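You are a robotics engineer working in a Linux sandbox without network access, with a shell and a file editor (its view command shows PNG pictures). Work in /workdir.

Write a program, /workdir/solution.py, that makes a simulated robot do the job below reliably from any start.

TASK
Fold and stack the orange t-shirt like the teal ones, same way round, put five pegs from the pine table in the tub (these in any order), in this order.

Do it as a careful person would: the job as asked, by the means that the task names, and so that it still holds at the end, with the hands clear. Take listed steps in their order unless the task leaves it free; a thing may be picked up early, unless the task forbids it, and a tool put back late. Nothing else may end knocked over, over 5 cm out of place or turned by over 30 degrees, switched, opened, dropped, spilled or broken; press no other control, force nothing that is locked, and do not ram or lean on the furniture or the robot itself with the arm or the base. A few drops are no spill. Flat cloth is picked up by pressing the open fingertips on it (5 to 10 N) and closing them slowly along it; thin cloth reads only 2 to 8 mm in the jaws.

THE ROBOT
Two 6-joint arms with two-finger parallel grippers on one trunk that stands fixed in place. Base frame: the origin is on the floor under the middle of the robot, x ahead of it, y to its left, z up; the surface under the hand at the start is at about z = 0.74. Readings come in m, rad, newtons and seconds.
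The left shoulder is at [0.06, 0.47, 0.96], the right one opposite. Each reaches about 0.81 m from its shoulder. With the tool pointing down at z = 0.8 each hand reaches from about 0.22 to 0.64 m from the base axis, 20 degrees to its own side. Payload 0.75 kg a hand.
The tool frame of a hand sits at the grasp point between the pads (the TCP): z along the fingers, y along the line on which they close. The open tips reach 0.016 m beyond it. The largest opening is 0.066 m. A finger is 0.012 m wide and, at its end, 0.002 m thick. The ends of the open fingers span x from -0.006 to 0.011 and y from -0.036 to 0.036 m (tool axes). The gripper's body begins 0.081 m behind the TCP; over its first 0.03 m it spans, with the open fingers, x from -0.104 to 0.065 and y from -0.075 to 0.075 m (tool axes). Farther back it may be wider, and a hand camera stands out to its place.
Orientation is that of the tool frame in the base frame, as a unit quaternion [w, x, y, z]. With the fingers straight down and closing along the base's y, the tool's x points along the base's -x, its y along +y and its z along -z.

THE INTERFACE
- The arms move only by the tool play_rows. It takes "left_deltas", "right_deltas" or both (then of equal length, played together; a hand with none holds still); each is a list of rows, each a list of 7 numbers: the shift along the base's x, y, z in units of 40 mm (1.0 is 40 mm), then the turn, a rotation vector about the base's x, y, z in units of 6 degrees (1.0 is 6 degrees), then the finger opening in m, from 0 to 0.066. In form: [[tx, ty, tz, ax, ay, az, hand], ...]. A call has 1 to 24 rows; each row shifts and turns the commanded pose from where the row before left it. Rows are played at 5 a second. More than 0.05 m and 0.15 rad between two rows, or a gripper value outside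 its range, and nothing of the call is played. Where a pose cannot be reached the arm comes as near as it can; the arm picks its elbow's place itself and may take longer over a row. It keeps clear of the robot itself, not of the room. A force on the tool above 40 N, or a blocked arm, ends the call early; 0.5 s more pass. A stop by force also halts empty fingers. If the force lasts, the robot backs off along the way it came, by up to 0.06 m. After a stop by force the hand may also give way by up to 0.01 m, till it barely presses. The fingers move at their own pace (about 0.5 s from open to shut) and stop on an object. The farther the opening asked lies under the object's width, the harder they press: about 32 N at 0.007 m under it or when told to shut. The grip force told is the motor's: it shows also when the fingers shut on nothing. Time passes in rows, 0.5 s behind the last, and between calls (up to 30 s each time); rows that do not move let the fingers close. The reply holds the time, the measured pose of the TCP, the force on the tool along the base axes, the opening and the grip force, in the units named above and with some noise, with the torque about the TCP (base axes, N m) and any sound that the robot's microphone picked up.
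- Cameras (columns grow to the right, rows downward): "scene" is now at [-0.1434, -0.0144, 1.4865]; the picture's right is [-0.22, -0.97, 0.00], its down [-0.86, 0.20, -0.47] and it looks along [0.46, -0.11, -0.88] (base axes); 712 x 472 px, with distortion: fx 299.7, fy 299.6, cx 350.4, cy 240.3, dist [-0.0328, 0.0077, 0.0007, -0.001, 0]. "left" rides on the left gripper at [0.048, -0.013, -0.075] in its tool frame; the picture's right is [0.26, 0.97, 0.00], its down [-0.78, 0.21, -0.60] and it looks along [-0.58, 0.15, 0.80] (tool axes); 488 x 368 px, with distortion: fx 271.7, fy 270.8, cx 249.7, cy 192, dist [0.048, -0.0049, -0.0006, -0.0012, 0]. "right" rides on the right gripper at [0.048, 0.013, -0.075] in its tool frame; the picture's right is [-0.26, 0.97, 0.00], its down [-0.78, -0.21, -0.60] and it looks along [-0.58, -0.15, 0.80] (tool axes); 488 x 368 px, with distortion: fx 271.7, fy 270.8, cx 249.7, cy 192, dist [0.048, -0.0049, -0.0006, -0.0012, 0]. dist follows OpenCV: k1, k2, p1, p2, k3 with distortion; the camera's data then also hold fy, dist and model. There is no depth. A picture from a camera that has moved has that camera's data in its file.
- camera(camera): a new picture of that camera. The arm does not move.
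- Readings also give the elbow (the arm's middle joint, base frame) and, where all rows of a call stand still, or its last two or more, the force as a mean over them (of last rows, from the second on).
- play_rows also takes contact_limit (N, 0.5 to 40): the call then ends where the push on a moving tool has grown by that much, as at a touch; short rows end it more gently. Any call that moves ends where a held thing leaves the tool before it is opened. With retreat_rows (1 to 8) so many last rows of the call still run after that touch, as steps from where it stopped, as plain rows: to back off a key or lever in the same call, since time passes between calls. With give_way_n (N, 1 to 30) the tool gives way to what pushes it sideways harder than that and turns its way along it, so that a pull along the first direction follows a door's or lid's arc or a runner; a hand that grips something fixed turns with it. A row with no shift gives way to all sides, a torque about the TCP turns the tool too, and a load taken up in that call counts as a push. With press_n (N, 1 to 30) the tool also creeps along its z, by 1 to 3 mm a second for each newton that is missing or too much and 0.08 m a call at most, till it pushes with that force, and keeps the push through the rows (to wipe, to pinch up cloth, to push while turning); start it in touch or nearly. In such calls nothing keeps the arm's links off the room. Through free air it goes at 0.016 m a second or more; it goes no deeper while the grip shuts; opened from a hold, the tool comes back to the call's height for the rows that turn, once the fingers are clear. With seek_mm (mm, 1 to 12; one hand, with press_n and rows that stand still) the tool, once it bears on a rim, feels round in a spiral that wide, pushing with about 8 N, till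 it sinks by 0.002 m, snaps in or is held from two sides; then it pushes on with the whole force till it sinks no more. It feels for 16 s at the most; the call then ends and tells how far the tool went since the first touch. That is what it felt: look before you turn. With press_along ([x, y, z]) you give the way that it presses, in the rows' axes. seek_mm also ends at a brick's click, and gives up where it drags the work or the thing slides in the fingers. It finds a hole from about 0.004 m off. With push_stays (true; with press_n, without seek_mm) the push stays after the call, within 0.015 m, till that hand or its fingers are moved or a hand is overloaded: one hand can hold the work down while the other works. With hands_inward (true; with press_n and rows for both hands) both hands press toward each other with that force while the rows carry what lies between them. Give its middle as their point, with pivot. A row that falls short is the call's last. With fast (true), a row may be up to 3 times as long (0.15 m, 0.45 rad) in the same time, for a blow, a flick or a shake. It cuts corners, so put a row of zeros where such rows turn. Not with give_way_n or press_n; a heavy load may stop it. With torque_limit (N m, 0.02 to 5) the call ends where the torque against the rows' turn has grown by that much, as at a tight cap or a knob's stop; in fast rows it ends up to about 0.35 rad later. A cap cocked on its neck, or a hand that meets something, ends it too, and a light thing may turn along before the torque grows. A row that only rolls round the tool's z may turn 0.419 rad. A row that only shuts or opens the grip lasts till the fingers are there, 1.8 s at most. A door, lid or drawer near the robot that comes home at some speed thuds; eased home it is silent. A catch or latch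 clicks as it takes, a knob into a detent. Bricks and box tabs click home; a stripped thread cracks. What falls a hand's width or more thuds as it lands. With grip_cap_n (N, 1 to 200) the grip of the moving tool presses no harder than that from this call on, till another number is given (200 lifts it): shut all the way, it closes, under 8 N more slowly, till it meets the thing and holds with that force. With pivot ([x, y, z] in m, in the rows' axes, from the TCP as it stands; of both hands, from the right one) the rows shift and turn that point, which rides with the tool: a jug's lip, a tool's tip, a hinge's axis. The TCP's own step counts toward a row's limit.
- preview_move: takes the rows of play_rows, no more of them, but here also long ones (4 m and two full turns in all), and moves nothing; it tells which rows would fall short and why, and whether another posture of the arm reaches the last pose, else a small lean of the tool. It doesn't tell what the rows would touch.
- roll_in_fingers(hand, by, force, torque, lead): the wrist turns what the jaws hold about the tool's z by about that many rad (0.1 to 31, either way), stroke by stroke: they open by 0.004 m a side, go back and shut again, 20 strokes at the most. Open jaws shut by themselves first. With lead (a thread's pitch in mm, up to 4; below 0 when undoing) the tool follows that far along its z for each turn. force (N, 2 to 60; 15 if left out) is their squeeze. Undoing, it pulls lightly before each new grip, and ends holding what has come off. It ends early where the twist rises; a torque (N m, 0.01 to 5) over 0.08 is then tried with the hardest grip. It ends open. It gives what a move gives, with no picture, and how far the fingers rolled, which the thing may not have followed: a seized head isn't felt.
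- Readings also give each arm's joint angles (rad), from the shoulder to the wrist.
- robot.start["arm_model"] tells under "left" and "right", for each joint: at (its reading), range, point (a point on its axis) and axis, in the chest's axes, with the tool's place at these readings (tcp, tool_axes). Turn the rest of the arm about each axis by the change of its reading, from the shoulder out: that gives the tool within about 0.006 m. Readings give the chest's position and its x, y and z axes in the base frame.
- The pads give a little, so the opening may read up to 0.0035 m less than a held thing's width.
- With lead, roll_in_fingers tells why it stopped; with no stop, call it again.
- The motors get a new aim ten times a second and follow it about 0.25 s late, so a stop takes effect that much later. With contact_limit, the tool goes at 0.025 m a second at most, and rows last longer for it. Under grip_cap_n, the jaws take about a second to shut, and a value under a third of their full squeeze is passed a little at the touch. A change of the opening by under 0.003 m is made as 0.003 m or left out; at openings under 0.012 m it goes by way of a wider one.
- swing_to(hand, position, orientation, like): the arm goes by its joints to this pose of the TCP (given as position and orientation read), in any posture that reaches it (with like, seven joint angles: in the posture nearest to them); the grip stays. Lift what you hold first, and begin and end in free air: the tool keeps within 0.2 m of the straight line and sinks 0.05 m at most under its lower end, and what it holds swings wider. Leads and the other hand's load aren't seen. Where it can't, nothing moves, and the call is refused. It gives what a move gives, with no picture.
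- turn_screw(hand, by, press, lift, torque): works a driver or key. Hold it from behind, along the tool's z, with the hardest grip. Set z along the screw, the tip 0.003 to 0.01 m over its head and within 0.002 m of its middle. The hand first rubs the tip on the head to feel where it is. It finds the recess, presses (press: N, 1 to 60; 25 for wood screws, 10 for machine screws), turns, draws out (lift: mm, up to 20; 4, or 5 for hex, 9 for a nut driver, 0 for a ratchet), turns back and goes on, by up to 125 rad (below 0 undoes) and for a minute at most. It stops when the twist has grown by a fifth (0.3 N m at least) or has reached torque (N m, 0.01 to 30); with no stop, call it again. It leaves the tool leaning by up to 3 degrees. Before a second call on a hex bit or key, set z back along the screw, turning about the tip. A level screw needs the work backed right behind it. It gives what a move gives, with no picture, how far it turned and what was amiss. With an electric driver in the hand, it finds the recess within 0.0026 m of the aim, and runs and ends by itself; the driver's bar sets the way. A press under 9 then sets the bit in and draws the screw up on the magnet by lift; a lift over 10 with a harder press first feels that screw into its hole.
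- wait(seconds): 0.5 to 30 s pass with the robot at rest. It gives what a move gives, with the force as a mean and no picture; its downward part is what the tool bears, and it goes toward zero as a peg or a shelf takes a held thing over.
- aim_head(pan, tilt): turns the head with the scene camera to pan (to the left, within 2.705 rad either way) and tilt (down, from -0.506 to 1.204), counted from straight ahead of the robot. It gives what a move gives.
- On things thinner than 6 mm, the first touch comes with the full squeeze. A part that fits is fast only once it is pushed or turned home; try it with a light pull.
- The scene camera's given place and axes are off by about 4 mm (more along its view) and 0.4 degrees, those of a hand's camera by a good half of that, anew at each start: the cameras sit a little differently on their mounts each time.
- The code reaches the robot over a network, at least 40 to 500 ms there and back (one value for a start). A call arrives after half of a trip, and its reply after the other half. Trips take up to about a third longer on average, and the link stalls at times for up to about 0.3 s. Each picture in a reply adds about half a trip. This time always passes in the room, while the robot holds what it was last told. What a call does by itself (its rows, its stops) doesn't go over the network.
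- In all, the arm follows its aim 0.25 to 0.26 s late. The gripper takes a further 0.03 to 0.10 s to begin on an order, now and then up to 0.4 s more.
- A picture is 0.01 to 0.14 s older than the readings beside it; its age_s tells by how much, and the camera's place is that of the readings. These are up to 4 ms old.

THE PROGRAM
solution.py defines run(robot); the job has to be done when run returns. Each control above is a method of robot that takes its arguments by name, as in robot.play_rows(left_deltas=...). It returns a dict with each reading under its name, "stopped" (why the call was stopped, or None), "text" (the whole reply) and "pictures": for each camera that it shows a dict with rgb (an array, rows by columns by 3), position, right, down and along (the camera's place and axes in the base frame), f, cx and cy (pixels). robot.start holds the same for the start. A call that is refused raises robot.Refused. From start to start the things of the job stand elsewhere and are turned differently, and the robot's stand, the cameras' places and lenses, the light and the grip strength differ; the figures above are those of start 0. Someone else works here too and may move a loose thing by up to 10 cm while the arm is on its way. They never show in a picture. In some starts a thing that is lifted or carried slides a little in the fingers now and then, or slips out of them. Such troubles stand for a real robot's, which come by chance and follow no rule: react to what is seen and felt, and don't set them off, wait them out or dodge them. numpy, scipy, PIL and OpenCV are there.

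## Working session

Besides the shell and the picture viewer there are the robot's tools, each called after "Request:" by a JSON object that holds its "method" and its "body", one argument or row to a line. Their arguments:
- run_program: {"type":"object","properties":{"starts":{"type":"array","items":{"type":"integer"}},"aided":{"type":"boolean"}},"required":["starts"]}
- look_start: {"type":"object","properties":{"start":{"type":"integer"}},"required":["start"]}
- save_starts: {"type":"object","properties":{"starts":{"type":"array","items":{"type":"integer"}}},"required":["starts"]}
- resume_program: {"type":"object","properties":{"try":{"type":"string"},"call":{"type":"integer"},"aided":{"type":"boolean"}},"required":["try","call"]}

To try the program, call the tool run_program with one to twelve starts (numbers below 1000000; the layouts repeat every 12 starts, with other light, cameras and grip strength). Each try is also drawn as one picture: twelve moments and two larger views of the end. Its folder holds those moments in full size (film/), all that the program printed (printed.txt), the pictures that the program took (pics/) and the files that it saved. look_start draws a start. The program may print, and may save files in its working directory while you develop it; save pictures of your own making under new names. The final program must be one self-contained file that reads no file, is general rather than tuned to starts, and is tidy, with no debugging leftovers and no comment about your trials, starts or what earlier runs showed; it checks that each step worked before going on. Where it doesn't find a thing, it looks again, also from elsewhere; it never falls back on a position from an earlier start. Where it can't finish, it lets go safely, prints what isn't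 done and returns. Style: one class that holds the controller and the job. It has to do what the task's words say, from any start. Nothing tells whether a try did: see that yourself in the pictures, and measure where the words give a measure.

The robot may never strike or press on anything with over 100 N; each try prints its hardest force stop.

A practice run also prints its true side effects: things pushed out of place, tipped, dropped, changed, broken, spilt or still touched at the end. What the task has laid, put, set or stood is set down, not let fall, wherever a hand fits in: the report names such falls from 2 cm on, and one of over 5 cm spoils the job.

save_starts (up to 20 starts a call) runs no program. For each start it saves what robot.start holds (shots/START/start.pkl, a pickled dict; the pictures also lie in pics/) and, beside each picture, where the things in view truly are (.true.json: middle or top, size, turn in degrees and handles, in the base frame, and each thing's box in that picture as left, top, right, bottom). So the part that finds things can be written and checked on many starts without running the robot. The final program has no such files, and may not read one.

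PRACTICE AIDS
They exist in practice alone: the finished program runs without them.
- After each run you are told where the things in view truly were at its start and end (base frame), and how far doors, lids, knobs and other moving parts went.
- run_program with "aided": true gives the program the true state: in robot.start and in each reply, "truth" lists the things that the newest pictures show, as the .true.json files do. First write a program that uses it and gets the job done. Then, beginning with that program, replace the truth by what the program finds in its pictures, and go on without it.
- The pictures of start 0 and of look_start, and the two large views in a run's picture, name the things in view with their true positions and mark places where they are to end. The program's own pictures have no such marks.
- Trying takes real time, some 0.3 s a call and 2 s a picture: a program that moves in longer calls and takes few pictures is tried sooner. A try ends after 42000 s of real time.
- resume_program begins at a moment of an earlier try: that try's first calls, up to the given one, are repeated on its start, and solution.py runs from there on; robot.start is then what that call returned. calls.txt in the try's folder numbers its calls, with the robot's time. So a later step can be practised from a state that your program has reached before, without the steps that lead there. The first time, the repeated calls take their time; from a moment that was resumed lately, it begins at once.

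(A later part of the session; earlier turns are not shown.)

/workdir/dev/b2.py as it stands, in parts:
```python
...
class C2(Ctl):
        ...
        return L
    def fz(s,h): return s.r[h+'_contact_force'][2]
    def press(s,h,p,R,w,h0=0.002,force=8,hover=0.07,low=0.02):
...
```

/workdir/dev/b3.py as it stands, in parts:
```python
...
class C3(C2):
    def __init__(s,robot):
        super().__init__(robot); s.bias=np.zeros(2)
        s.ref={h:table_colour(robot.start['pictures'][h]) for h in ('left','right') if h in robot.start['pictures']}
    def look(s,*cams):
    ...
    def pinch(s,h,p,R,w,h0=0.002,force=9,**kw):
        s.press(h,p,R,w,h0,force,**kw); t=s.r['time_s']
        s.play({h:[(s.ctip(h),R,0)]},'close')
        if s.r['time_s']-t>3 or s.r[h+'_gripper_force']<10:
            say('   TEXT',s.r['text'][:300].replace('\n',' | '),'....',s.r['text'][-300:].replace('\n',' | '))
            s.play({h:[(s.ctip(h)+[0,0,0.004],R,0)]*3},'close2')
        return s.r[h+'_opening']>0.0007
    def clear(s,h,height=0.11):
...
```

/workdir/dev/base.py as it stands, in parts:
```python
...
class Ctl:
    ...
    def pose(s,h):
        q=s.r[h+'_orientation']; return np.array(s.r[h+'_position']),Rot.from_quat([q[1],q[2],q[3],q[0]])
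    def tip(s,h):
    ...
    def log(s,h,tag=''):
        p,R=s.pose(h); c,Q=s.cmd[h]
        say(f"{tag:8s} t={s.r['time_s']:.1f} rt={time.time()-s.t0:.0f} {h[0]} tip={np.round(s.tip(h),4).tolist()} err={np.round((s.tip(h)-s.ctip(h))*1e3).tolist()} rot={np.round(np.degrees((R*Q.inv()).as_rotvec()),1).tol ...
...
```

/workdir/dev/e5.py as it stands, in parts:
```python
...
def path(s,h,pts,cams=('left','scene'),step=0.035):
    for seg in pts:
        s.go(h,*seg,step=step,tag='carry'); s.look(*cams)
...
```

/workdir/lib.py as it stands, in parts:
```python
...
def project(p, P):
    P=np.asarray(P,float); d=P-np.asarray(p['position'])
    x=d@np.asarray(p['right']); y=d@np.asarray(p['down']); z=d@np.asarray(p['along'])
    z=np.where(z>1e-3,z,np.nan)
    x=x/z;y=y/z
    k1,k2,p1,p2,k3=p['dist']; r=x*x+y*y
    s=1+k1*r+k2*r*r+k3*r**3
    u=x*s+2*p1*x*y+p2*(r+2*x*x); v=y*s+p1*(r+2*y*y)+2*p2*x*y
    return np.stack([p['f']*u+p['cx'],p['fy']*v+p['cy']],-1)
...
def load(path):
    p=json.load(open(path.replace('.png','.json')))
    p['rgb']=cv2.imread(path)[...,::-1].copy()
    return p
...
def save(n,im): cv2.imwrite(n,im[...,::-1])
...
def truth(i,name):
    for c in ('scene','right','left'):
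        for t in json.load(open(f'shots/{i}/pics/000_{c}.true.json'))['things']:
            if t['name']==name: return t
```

```bash
mkdir -p /workdir/src && cd /workdir && cat > src/a_base.py <<'E'
"""Fold the orange t-shirt, stack it on the teal pile, then put five pegs in the tub.

Points and directions on the table are complex numbers (x + iy in the base frame) and heights
count from the table top. A frame is (origin, direction); on the shirt the real axis runs from the
hem to the collar. A hand's pose is (fingertip position, rotation, opening).
"""
import cv2
import numpy as np
from scipy.spatial.transform import Rotation

TABLE = 0.74
HANDS = ('left', 'right')
SIDE = {'left': 1, 'right': -1}
SHOULDER = {'left': 0.06 + 0.47j, 'right': 0.06 - 0.47j}
SHOULDER_Z, UPPER_ARM, FOREARM, WRIST_TO_TIP, TCP_TO_TIP = 0.96, 0.3059, 0.2999, 0.2157, 0.016
OPEN = 0.066
DOWN = Rotation.from_matrix(np.diag([-1.0, 1.0, -1.0]))

# The left half of the flat shirt's outline, from the middle of the hem to the middle of the neck.
HEM, ARMPIT, CUFF_LOW, CUFF_HIGH = 0.1665j, 0.268 + 0.1665j, 0.253 + 0.203j, 0.347 + 0.257j
SEAM, NECK_SIDE, NECK = 0.41 + 0.142j, 0.452 + 0.055j, 0.435 + 0j
FLAT = np.array([0, HEM, ARMPIT, CUFF_LOW, CUFF_HIGH, SEAM, NECK_SIDE, NECK])
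# The folded shirt: half its width, its length, its far corner, and the height of the pile.
HALF_WIDTH, LENGTH, CORNER, PILE_TOP = 0.0945, 0.229, 0.433, 0.042
MIDDLE = NECK_SIDE.real - LENGTH / 2
PEG_LENGTH, PEG_WIDTH, PEG_HEIGHT = 0.072, 0.022, 0.016
TUB_SIDE, TUB_HEIGHT = 0.11, 0.045


def unit(z):
    return z / np.abs(z)


def dot(a, b):
    return (a * np.conj(b)).real


def mirror(z, side):
    return np.real(z) + 1j * side * np.imag(z)


def place(frame, z):
    return frame[0] + frame[1] * z


def local(frame, z):
    return (z - frame[0]) / frame[1]


def xyz(z, height):
    return np.stack(np.broadcast_arrays(np.real(z), np.imag(z), TABLE + np.asarray(height)), -1)


def flat(point):
    return point[..., 0] + 1j * point[..., 1]


def tool(facing, lean=0j):
    """Fingers down and closing across `facing`, then tilted by |lean| rad to point along `lean`."""
    return (Rotation.from_rotvec([np.imag(lean), -np.real(lean), 0])
            * Rotation.from_euler('z', np.angle(facing)) * DOWN)


def border(corners, step=0.012):
    """Points along a line of corners, with the normals to its left."""
    points, normals = [], []
    for a, b in zip(corners[:-1], corners[1:]):
        n = max(1, int(abs(b - a) / step))
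        points += [a + (b - a) * (k + 0.5) / n for k in range(n)]
        normals += [1j * unit(b - a)] * n
    return np.array(points), np.array(normals)


def both_sides(left, right=None):
    """The whole outline from its left half and its right half (given as on the left)."""
    return np.r_[left, np.conj(left if right is None else right)[-2::-1]]


def folded(near, half_width=HALF_WIDTH):
    """The left half of the outline of a shirt with its sides folded in that begins at `near`."""
    return np.array([near, near + 1j * half_width, CORNER + 1j * half_width, NECK_SIDE, NECK])


class Job:
    def __init__(self, robot):
        self.robot = robot
        self.state = robot.start
        self.command = {hand: (*self.measured(hand), OPEN) for hand in HANDS}
        self.wood = {}
        for camera, picture in robot.start['pictures'].items():
            self.develop(camera, picture)

    # ------------------------------------------------------------------ arms

    def measured(self, hand):
        w, x, y, z = self.state[hand + '_orientation']
        rotation = Rotation.from_quat([x, y, z, w])
        return self.state[hand + '_position'] + rotation.apply([0, 0, TCP_TO_TIP]), rotation

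    def lag(self, hand):
        """How far the soft arm has stayed behind its command."""
        return self.command[hand][0] - self.measured(hand)[0]

    def opening(self, hand):
        return self.state[hand + '_opening']

    def shifted(self, hand, by=0j, up=0.0, opening=None):
        tip, rotation, now = self.command[hand]
        return tip + [np.real(by), np.imag(by), up], rotation, now if opening is None else opening

    @staticmethod
    def reaches(hand, tip, rotation):
        wrist = tip - rotation.apply([0, 0, WRIST_TO_TIP]) - xyz(SHOULDER[hand], SHOULDER_Z - TABLE)
        span = np.linalg.norm(wrist)
        if span > 0.588:
            return False
        bend = np.arccos((UPPER_ARM ** 2 + span ** 2 - FOREARM ** 2) / (2 * UPPER_ARM * span))
        return np.arccos(wrist[2] / span) - bend < 1.38

    def lean_for(self, hand, point, heights, lean=0j, along=None):
        """`lean`, with as much added outward (or along a given line) as the arm needs to get there."""
        outward = unit(point - SHOULDER[hand])
        way = outward if along is None else along * np.sign(dot(along, outward))
        for _ in range(90):
            rotation = tool(1, lean)
            if all(self.reaches(hand, xyz(point, h), rotation) for h in heights):
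                break
            lean = lean + 0.02 * way
            lean *= min(1, 0.85 / max(abs(lean), 1e-6))
        return lean

    def aim(self, hand, point, height, facing, opening, lean=0j):
        lean = self.lean_for(hand, point, (height, height - 0.012), lean)
        return xyz(point, height), tool(facing, lean), opening

    def steps(self, paths, step):
        """Cuts the hands' ways through their poses into rows that they take together."""
        last = {hand: self.command[hand] for hand in paths}
        rows = []
        for poses in zip(*paths.values()):
            goal = dict(zip(paths, poses))
            turn = {h: (goal[h][1] * last[h][1].inv()).as_rotvec() for h in paths}
            need = max(max(np.linalg.norm(goal[h][0] - last[h][0]) / step, np.linalg.norm(turn[h]) / 0.14)
                       for h in paths)
            n = max(1, int(np.ceil(need - 1e-6)))
            for f in np.arange(1, n + 1) / n:
                rows.append({h: (last[h][0] + f * (goal[h][0] - last[h][0]),
                                 Rotation.from_rotvec(f * turn[h]) * last[h][1], goal[h][2]) for h in paths})
            last = goal
        return rows

    def deltas(self, rows):
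        arguments = {}
        for hand in rows[0]:
            poses = [self.command[hand]] + [row[hand] for row in rows]
            tcp = [tip - rotation.apply([0, 0, TCP_TO_TIP]) for tip, rotation, _ in poses]
            arguments[hand + '_deltas'] = [
                np.r_[(tcp[k + 1] - tcp[k]) / 0.04, (pose[1] * poses[k][1].inv()).as_rotvec() / np.radians(6),
                      pose[2]].tolist() for k, pose in enumerate(poses[1:])]
        return arguments

    def move(self, paths, step=0.04, **options):
        """Takes the hands through their poses together. False if the robot stopped on the way."""
        rows = self.steps(paths, step)
        while rows:
            self.state = self.robot.play_rows(**self.deltas(rows[:24]), **options)
            self.command.update(rows[:24][-1])
            for hand in paths:
                if self.state['stopped'] or hand + ' hand out of reach' in self.state['text']:
                    self.command[hand] = (*self.measured(hand), self.command[hand][2])
            if self.state['stopped']:
                return False
            rows = self.steps({hand: [row[hand] for row in rows[24:]] for hand in paths}, step)
        return True

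    def go(self, hand, *poses, step=0.04, **options):
        return self.move({hand: poses}, step, **options)

    def lifted(self, hand, height):
        """The hand's pose raised to this height, drawn in a little if the arm is stretched."""
        tip, rotation, opening = self.command[hand]
        point = flat(tip)
        while not self.reaches(hand, xyz(point, height), rotation) and abs(point - SHOULDER[hand]) > 0.3:
            point -= 0.005 * unit(point - SHOULDER[hand])
        return xyz(point, max(height, tip[2] - TABLE)), rotation, opening

    def park(self, *hands):
        self.move({hand: [self.lifted(hand, 0.14), self.aim(hand, 0.26 + 0.48j * SIDE[hand], 0.28, 1, OPEN)]
                   for hand in hands}, 0.045)

    def watch(self, hand, point, height, distance, facing=1):
        """A hand camera's picture of a place, from as nearly above as the arm can get."""
        side = SIDE[hand]
        for tilt in np.arange(0, 1.2, 0.04):
            rotation = tool(facing, facing * (-0.47 - 0.11j * side) + tilt * unit(point - SHOULDER[hand]))
            camera = xyz(point, height) - distance * rotation.apply([-0.45, 0.11 * side, 0.886])
            tip = camera - rotation.apply([0.048, -0.013 * side, -0.091])
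            if self.reaches(hand, tip, rotation):
                break
        self.go(hand, self.lifted(hand, 0.14), (tip, rotation, OPEN), step=0.045)
        return self.photo(hand)

    @staticmethod
    def stiffness(hand, point):
        return 1400 * (0.47 / np.clip(abs(point - SHOULDER[hand]), 0.3, 0.6)) ** 1.5

    def press(self, targets, force):
        """Sets the fingertips down from just above: targets gives each hand's point and height."""
        self.move({hand: [(xyz(point, height - force / self.stiffness(hand, point)) + self.lag(hand) * [0.8, 0.8, 1],
                           *self.command[hand][1:])] for hand, (point, height) in targets.items()}, 0.012)
        for _ in range(4):
            missing = {hand: force + 5 - self.state[hand + '_contact_force'][2] for hand in targets}
            deeper = {hand: np.clip(need / self.stiffness(hand, targets[hand][0]), -0.004, 0.006)
                      for hand, need in missing.items() if not -8 < need < 3}
            if not deeper:
                break
            self.move({hand: [self.shifted(hand, up=-depth)] for hand, depth in deeper.items()})

    # ------------------------------------------------------------------ cameras

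    def develop(self, camera, picture):
        """Adds 'tone': redness, blueness and brightness of each pixel against the bare table."""
        rgb = cv2.GaussianBlur(picture['rgb'].astype(np.float32), (0, 0), 0.6 if camera == 'scene' else 1.0) + 4
        red, blue, light = np.log(rgb[..., 0] / rgb[..., 1]), np.log(rgb[..., 2] / rgb[..., 1]), rgb.mean(-1)
        wood = (blue < -0.14) & (red > -0.05) & (red < 0.32) & (light > 0.4 * np.percentile(light, 90))
        if wood.mean() > 0.05:
            self.wood[camera] = [np.median(channel[wood]) for channel in (red, blue, light)]
        red0, blue0, light0 = self.wood.get(camera, (0.14, -0.29, np.percentile(light, 80)))
        return dict(picture, camera=camera, tone=np.dstack([red - red0, blue - blue0, light / light0]).astype(np.float32))

    def photo(self, camera):
        return self.develop(camera, self.robot.camera(camera=camera)['pictures'][camera])

    @staticmethod
    def sample(view, points, height):
        """The tones that the picture shows at a 2-D array of table points; black where it has none."""
        ray = xyz(points, height) - view['position']
        depth = np.maximum(ray @ view['along'], 1e-3)
        x, y = ray @ view['right'] / depth, ray @ view['down'] / depth
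        k1, k2, p1, p2, k3 = view['dist']
        r = np.minimum(x * x + y * y, 3)
        gain = 1 + r * (k1 + r * (k2 + r * k3))
        column = view['f'] * (x * gain + 2 * p1 * x * y + p2 * (r + 2 * x * x)) + view['cx']
        row = view['fy'] * (y * gain + p1 * (r + 2 * y * y) + 2 * p2 * x * y) + view['cy']
        tone = cv2.remap(view['tone'], column.astype(np.float32), row.astype(np.float32), cv2.INTER_LINEAR,
                         borderValue=(-0.15, 0.3, 0))
        return tone[..., 0], tone[..., 1], tone[..., 2]

    def colour(self, view, name, points, height):
        """How much each point has of that colour (1 is all of it), and whether anything hides it."""
        red, blue, light = self.sample(view, points, height)
        amount = {'orange': red / 0.4,
                  'teal': np.minimum(-red / 0.66, (0.95 - blue) / 0.4),
                  'blue': np.minimum(blue - 0.15, -2 * red) / 0.75,
                  'white': np.minimum(np.minimum(blue / 0.27, (0.6 - blue) / 0.27), light / 1.1)}[name]
        hidden = (light < 0.12) | (light < 0.6) & (blue > 0.16) & (red > -0.35)
        return amount, hidden

    def edges(self, view, name, points, normals, height, reach):
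        """How far along each normal the colour ends; NaN where no clear edge is seen."""
        pitch, clear = (0.001, 7) if view['camera'] == 'scene' else (0.0005, 8)
        t = np.arange(-reach - clear * pitch, reach + clear * pitch, pitch)
        amount, hidden = self.colour(view, name, points[:, None] + t * normals[:, None], np.reshape(height, (-1, 1)))
        found = np.full(len(points), np.nan)
        for i, (a, unseen) in enumerate(zip(amount, hidden)):
            drops = np.nonzero((a[clear:-clear - 1] >= 0.5) & (a[clear + 1:-clear] < 0.5))[0] + clear
            for k in sorted(drops, key=lambda j: abs(t[j])):
                if ((a[k - clear:k - 3] > 0.6).all() and (a[k + 4:k + clear + 1] < 0.45).all()
                        and not unseen[k + 4:k + clear + 1].any()):
                    found[i] = t[k] + pitch * (a[k] - 0.5) / (a[k] - a[k + 1])
                    break
        return found

    @staticmethod
    def skyline(view, points, normals, low, high):
        """The height at which the camera sees an edge: its foot if it faces the camera, else its top."""
        toward = dot(normals, flat(np.array(view['position'])) - points) / (view['position'][2] - TABLE)
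        return np.interp(toward, [-0.15, 0.15], [high, low])

    @staticmethod
    def solve(design, gaps, damping):
        weights = np.ones(len(gaps))
        for _ in range(8):
            x = np.linalg.solve((design.T * weights) @ design + np.diag(damping), (design.T * weights) @ gaps)
            weights = 1 / (1 + ((design @ x - gaps) / 0.003) ** 2)
        return x

    def fit(self, view, name, frame, corners, heights, slack=lambda points, normals: []):
        """Fits an outline to the picture. `slack` gives ways in which it may swell along its normals.

        Returns the frame, how far it swelled in each way, and the share of the outline that matched.
        """
        points, normals = border(corners)
        swell = np.reshape(slack(points, normals), (-1, len(points))).T.astype(float)
        sizes, match = np.zeros(swell.shape[1]), 0.0
        for reach in (0.045, 0.03, 0.02, 0.012, 0.012):
            p, n = place(frame, points + normals * (swell @ sizes)), frame[1] * normals
            gaps = self.edges(view, name, p, n, self.skyline(view, p, n, *heights), reach)
            seen, centre = ~np.isnan(gaps), p.mean()
            if seen.sum() < 8:
                return frame, sizes, 0.0
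            design = np.c_[n.real, n.imag, dot(1j * (p - centre), n), swell][seen]
            x = self.solve(design, gaps[seen], [0.05, 0.05, 5e-4] + [0.05] * len(sizes))
            turn = np.exp(1j * x[2])
            frame = (centre + x[0] + 1j * x[1] + (frame[0] - centre) * turn, frame[1] * turn)
            sizes, match = sizes + x[3:], (np.abs(design @ x - gaps[seen]) < 0.007).sum() / len(points)
        return frame, sizes, match

    def peek(self, hand, name, corners, heights, reach=0.03):
        """How far a piece of outline near the fingers lies from where it is expected, or None."""
        view = self.photo(hand)
        points, normals = border(corners, 0.005)
        offset = 0j
        for span in (reach, 0.012):
            gaps = self.edges(view, name, points + offset, normals, self.skyline(view, points, normals, *heights), span)
            seen = ~np.isnan(gaps)
            if seen.sum() < 5:
                return None
            offset += complex(*self.solve(np.c_[normals.real, normals.imag][seen], gaps[seen], [0.2, 0.2]))
        return offset

    @staticmethod
    def grid(centre, half_x, half_y, pitch):
        """Table points as an image: rows run along x, columns along y."""
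        return centre + np.arange(-half_x, half_x, pitch)[:, None] + 1j * np.arange(-half_y, half_y, pitch)

    def search(self, view, name, corners, height, turns, points):
        """The frame that lays an outline best on that colour, and the share of it that is covered."""
        pitch = (points[1, 0] - points[0, 0]).real
        amount, hidden = self.colour(view, name, points, height)
        image = np.where(hidden, 0, np.where(amount > 0.5, 1, -1)).astype(np.float32)
        centre = complex(corners.real.max() + corners.real.min(), 0) / 2
        size = int(np.abs(corners - centre).max() / pitch) + 2
        image = np.pad(image, size)
        best = (-np.inf, None)
        for direction in np.exp(1j * np.asarray(turns)):
            shape = (corners - centre) * direction / pitch + size * (1 + 1j)
            template = np.zeros((2 * size + 1,) * 2, np.float32)
            cv2.fillPoly(template, [np.round(np.c_[shape.imag, shape.real] * 16).astype(np.int32)], 1, shift=4)
            _, score, _, (column, row) = cv2.minMaxLoc(cv2.matchTemplate(image, template, cv2.TM_CCORR))
            if score / template.sum() > best[0]:
                best = (score / template.sum(), (points[row, column] - centre * direction, direction))
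        return best[1], best[0]
E
cat > t2.py <<'E'
import pickle,sys,time
import numpy as np
sys.path.insert(0,'src')
from a_base import *
from lib import truth
class R: pass
for i in list(range(26))+[31,32,36,37]:
    r=R(); r.start=pickle.load(open(f'shots/{i}/start.pkl','rb')); j=Job(r); v=j.develop('scene',r.start['pictures']['scene']); t0=time.time()
    G=j.grid(0.52-0.1j,0.36,0.7,0.006)
    f,sc=j.search(v,'orange',both_sides(FLAT),0.003,np.radians(np.arange(-180,180,8)),G)
    f,_,m=j.fit(v,'orange',f,both_sides(FLAT),(0.002,0.004))
    c=np.array(truth(i,'orange t-shirt')['own_corners']); c=c[:,0]+1j*c[:,1]; o=(c[0]+c[1])/2; d=unit(c[1]-c[0])/1j
    g,sc2=j.search(v,'teal',both_sides(folded(0.223)),0.03,np.radians(np.arange(-44,45,4)),G)
    g,sz,m2=j.fit(v,'teal',g,both_sides(folded(0.223)),(0.004,0.038))
    print(i,round(sc,2),round(m,2),np.round((place(f,0.24)-o-d*0.24)*1e3),np.degrees(np.angle(f[1]/d)).round(1),'pile',round(sc2,2),round(m2,2),np.round(place(g,MIDDLE),3),np.degrees(np.angle(g[1])).round(1),{k:np.round(x,2).tolist() for k,x in j.wood.items()} if i in(0,4) else '',round(time.time()-t0,2))
E
python3 t2.py; grep -h "teal" runs/*/pics/*.true.json 2>/dev/null | head -1 | cut -c1-100
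```

```text
0 0.91 0.78 (-6+6j) -0.0 pile 0.89 0.45 (0.34-0.599j) 0.2 {'scene': [0.11999999731779099, -0.25999999046325684, 156.10000610351562], 'right': [0.2199999988079071, -0.3400000035762787, 116.25], 'left': [0.10999999940395355, -0.25999999046325684, 127.0]} 0.07
1 0.88 0.62 (9-2j) 0.8 pile 0.92 0.5 (0.362-0.654j) 12.7  0.06
2 0.87 0.88 (-8+1j) 0.5 pile 0.87 0.42 (0.372-0.493j) 2.7  0.06
3 0.89 0.93 (-3+1j) -0.0 pile 0.44 0.37 (0.491-0.542j) -11.1  0.06
4 0.73 0.51 (1-7j) -0.9 pile 0.91 0.39 (0.325-0.407j) -3.4 {'scene': [0.10999999940395355, -0.30000001192092896, 86.36000061035156], 'right': [0.17000000178813934, -0.33000001311302185, 159.4199981689453], 'left': [0.1599999964237213, -0.3199999928474426, 138.1999969482422]} 0.06
5 0.92 0.72 (6+0j) 0.2 pile 0.87 0.42 (0.376-0.534j) -5.6  0.06
6 0.84 0.81 (3+2j) 0.2 pile 0.86 0.45 (0.325-0.488j) 0.9  0.07
7 0.86 0.76 (-12-1j) -0.1 pile 0.89 0.45 (0.346-0.634j) -6.3  0.06
8 0.9 0.64 (11-6j) 0.5 pile 0.92 0.56 (0.366-0.639j) 22.5  0.06
9 0.86 0.71 (-11-2j) -0.5 pile 0.38 0.42 (0.406-0.449j) 9.6  0.06
10 0.91 0.91 (-0-1j) 0.3 pile 0.88 0.45 (0.378-0.575j) 1.8  0.06
11 0.93 0.94 (1+0j) -0.1 pile 0.87 0.35 (0.41-0.581j) 12.8  0.06
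12 0.9 0.76 (-7+7j) -0.5 pile 0.87 0.45 (0.338-0.593j) -0.1  0.06
13 0.9 0.75 (-3-0j) -0.2 pile 0.89 0.45 (0.347-0.642j) 9.7  0.06
14 0.87 0.84 -2j -0.1 pile 0.89 0.44 (0.376-0.512j) 1.1  0.06
15 0.82 0.79 -1j -0.0 pile 0.91 0.4 (0.493-0.537j) -17.4  0.06
16 0.89 0.72 (7-2j) -0.2 pile 0.85 0.35 (0.33-0.403j) -3.2  0.06
17 0.93 0.72 (3-2j) 0.3 pile 0.83 0.37 (0.376-0.521j) -5.8  0.06
18 0.84 0.8 (-14-4j) -0.5 pile 0.87 0.45 (0.309-0.491j) 0.7  0.06
19 0.87 0.81 (1+10j) 0.9 pile 0.89 0.39 (0.362-0.627j) -4.6  0.06
20 0.93 0.77 (7-6j) -0.5 pile 0.9 0.48 (0.361-0.633j) 24.0  0.06
21 0.68 0.49 (-5-5j) -0.3 pile 0.5 0.4 (0.409-0.457j) 8.6  0.06
22 0.86 0.75 (-4+3j) 0.3 pile 0.66 0.37 (0.376-0.57j) 1.4  0.06
23 0.58 0.52 (-0+4j) 0.1 pile 0.69 0.42 (0.415-0.593j) 12.7  0.06
24 0.9 0.75 (-8+2j) 0.0 pile 0.9 0.45 (0.341-0.603j) 0.2  0.06
25 0.9 0.64 (9+3j) 0.8 pile 0.92 0.44 (0.358-0.648j) 10.9  0.07
31 0.9 0.72 (9-5j) 0.6 pile 0.94 0.45 (0.369-0.65j) -5.7  0.07
32 0.93 0.71 (-1-1j) -0.1 pile 0.91 0.53 (0.351-0.629j) 22.5  0.07
36 0.88 0.7 (1+11j) 0.4 pile 0.88 0.45 (0.349-0.594j) 0.4  0.06
37 0.92 0.78 (1-7j) -0.1 pile 0.9 0.44 (0.354-0.654j) 11.3  0.07
```

```bash
cd /workdir; ls src; cat > t3.py <<'E'
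import pickle,sys,glob,json
import numpy as np
sys.path.insert(0,'src')
from a_base import *
import lib
T={}
for f in glob.glob('shots/*/pics/*.true.json'):
    for t in json.load(open(f))['things']:
        if t['name'].startswith('folded'): T.setdefault(int(f.split('/')[1])%12,{})[t['centre'][2]>0.76]=(t['centre'][:2],t['yaw']+90)
print(T)
class R: pass
ims=[]
for i in (0,1,2,4,8,11,17,20):
    r=R(); r.start=pickle.load(open(f'shots/{i}/start.pkl','rb')); j=Job(r); v=j.develop('scene',r.start['pictures']['scene'])
    G=j.grid(0.52-0.1j,0.36,0.7,0.006); O=both_sides(folded(0.223))
    g,sc2=j.search(v,'teal',O,0.03,np.radians(np.arange(-44,45,4)),G)
    g,sz,m2=j.fit(v,'teal',g,O,(0.004,0.03))
    p,n=border(O); p,n=place(g,p),n*g[1]; h=j.skyline(v,p,n,0.004,0.03); e=j.edges(v,'teal',p,n,h,0.015)
    uv=lib.project(v,xyz(p,h)); c=uv.mean(0).astype(int); im=v['rgb'][c[1]-50:c[1]+50,c[0]-60:c[0]+60]; im=cv2.resize(im,None,fx=3,fy=3,interpolation=cv2.INTER_CUBIC)
    for q,x in zip(uv,e): cv2.circle(im,tuple(((q-c+[60.5,50.5])*3).astype(int)),1,(255,0,0) if np.isnan(x) else (0,255,0),-1)
    ims.append(np.pad(im,((0,300-im.shape[0]),(0,360-im.shape[1]),(0,0)))); print(i,np.round(place(g,MIDDLE),3),np.degrees(np.angle(g[1])).round(1),m2)
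lib.save('pics/a.png',np.vstack([np.hstack(ims[:4]),np.hstack(ims[4:])]))
E
python3 t3.py
```

```text
a_base.py
{4: {True: ([0.336, -0.394], -3.0), False: ([0.334, -0.393], -5.0)}}
0 (0.35-0.609j) 3.6 0.5645161290322581
1 (0.368-0.662j) 11.1 0.6935483870967742
2 (0.368-0.502j) 7.0 0.5967741935483871
4 (0.331-0.406j) -3.5 0.46774193548387094
8 (0.372-0.647j) 17.6 0.9032258064516129
11 (0.41-0.592j) 18.1 0.45161290322580644
17 (0.375-0.533j) -7.9 0.46774193548387094
20 (0.365-0.638j) 19.9 0.6612903225806451
```

View /workdir/pics/a.png

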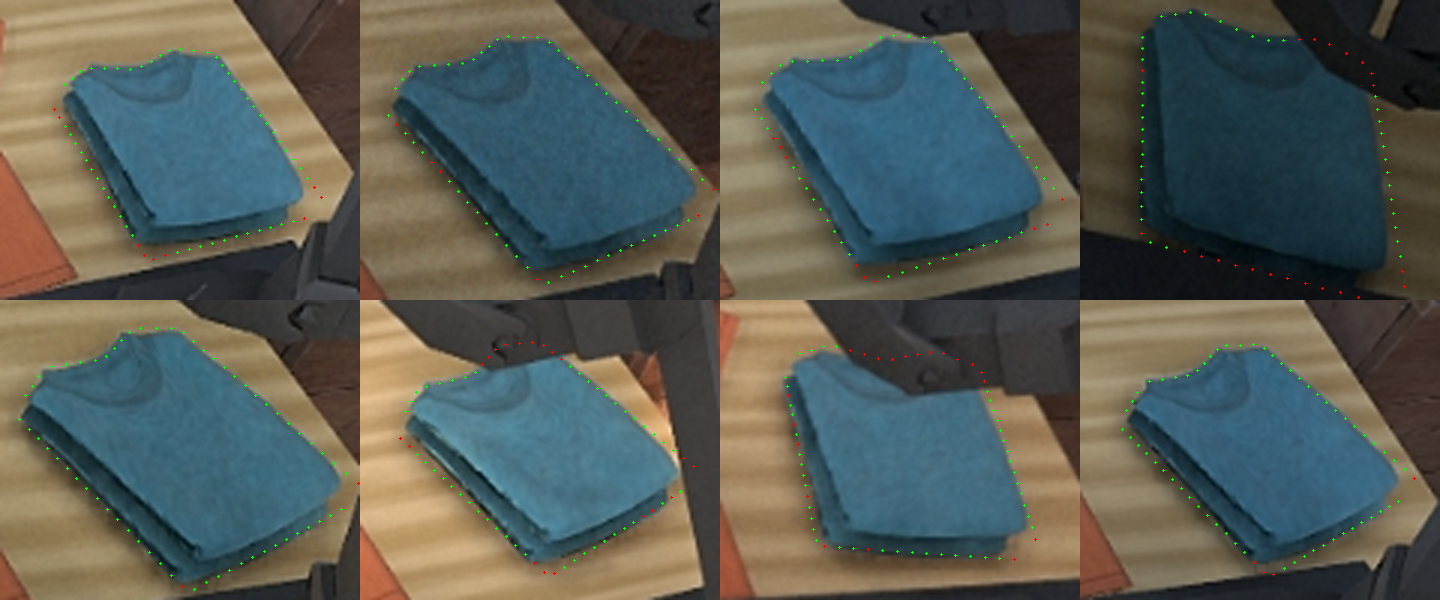

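```bash
cd /workdir; BOX=0.15,0.7,-0.45,0.02 RES=0.002 python3 mont.py pics/a.png o 6 011_start0:4,5 011_start7:4,5 011_start19:4,5 011_start20:4,5 011_start24:4,5 011_start31:4,5; grep -h SPAN runs/011_start{0,7,8,12,19,20,24,31}/log.txt | cut -c1-14 | tr '\n' ' '
```

```text
   SPAN 0.2915    SPAN 0.3138    SPAN 0.2433    SPAN 0.3178    SPAN 0.2980    SPAN 0.2501    SPAN 0.3130    SPAN 0.3099 
```

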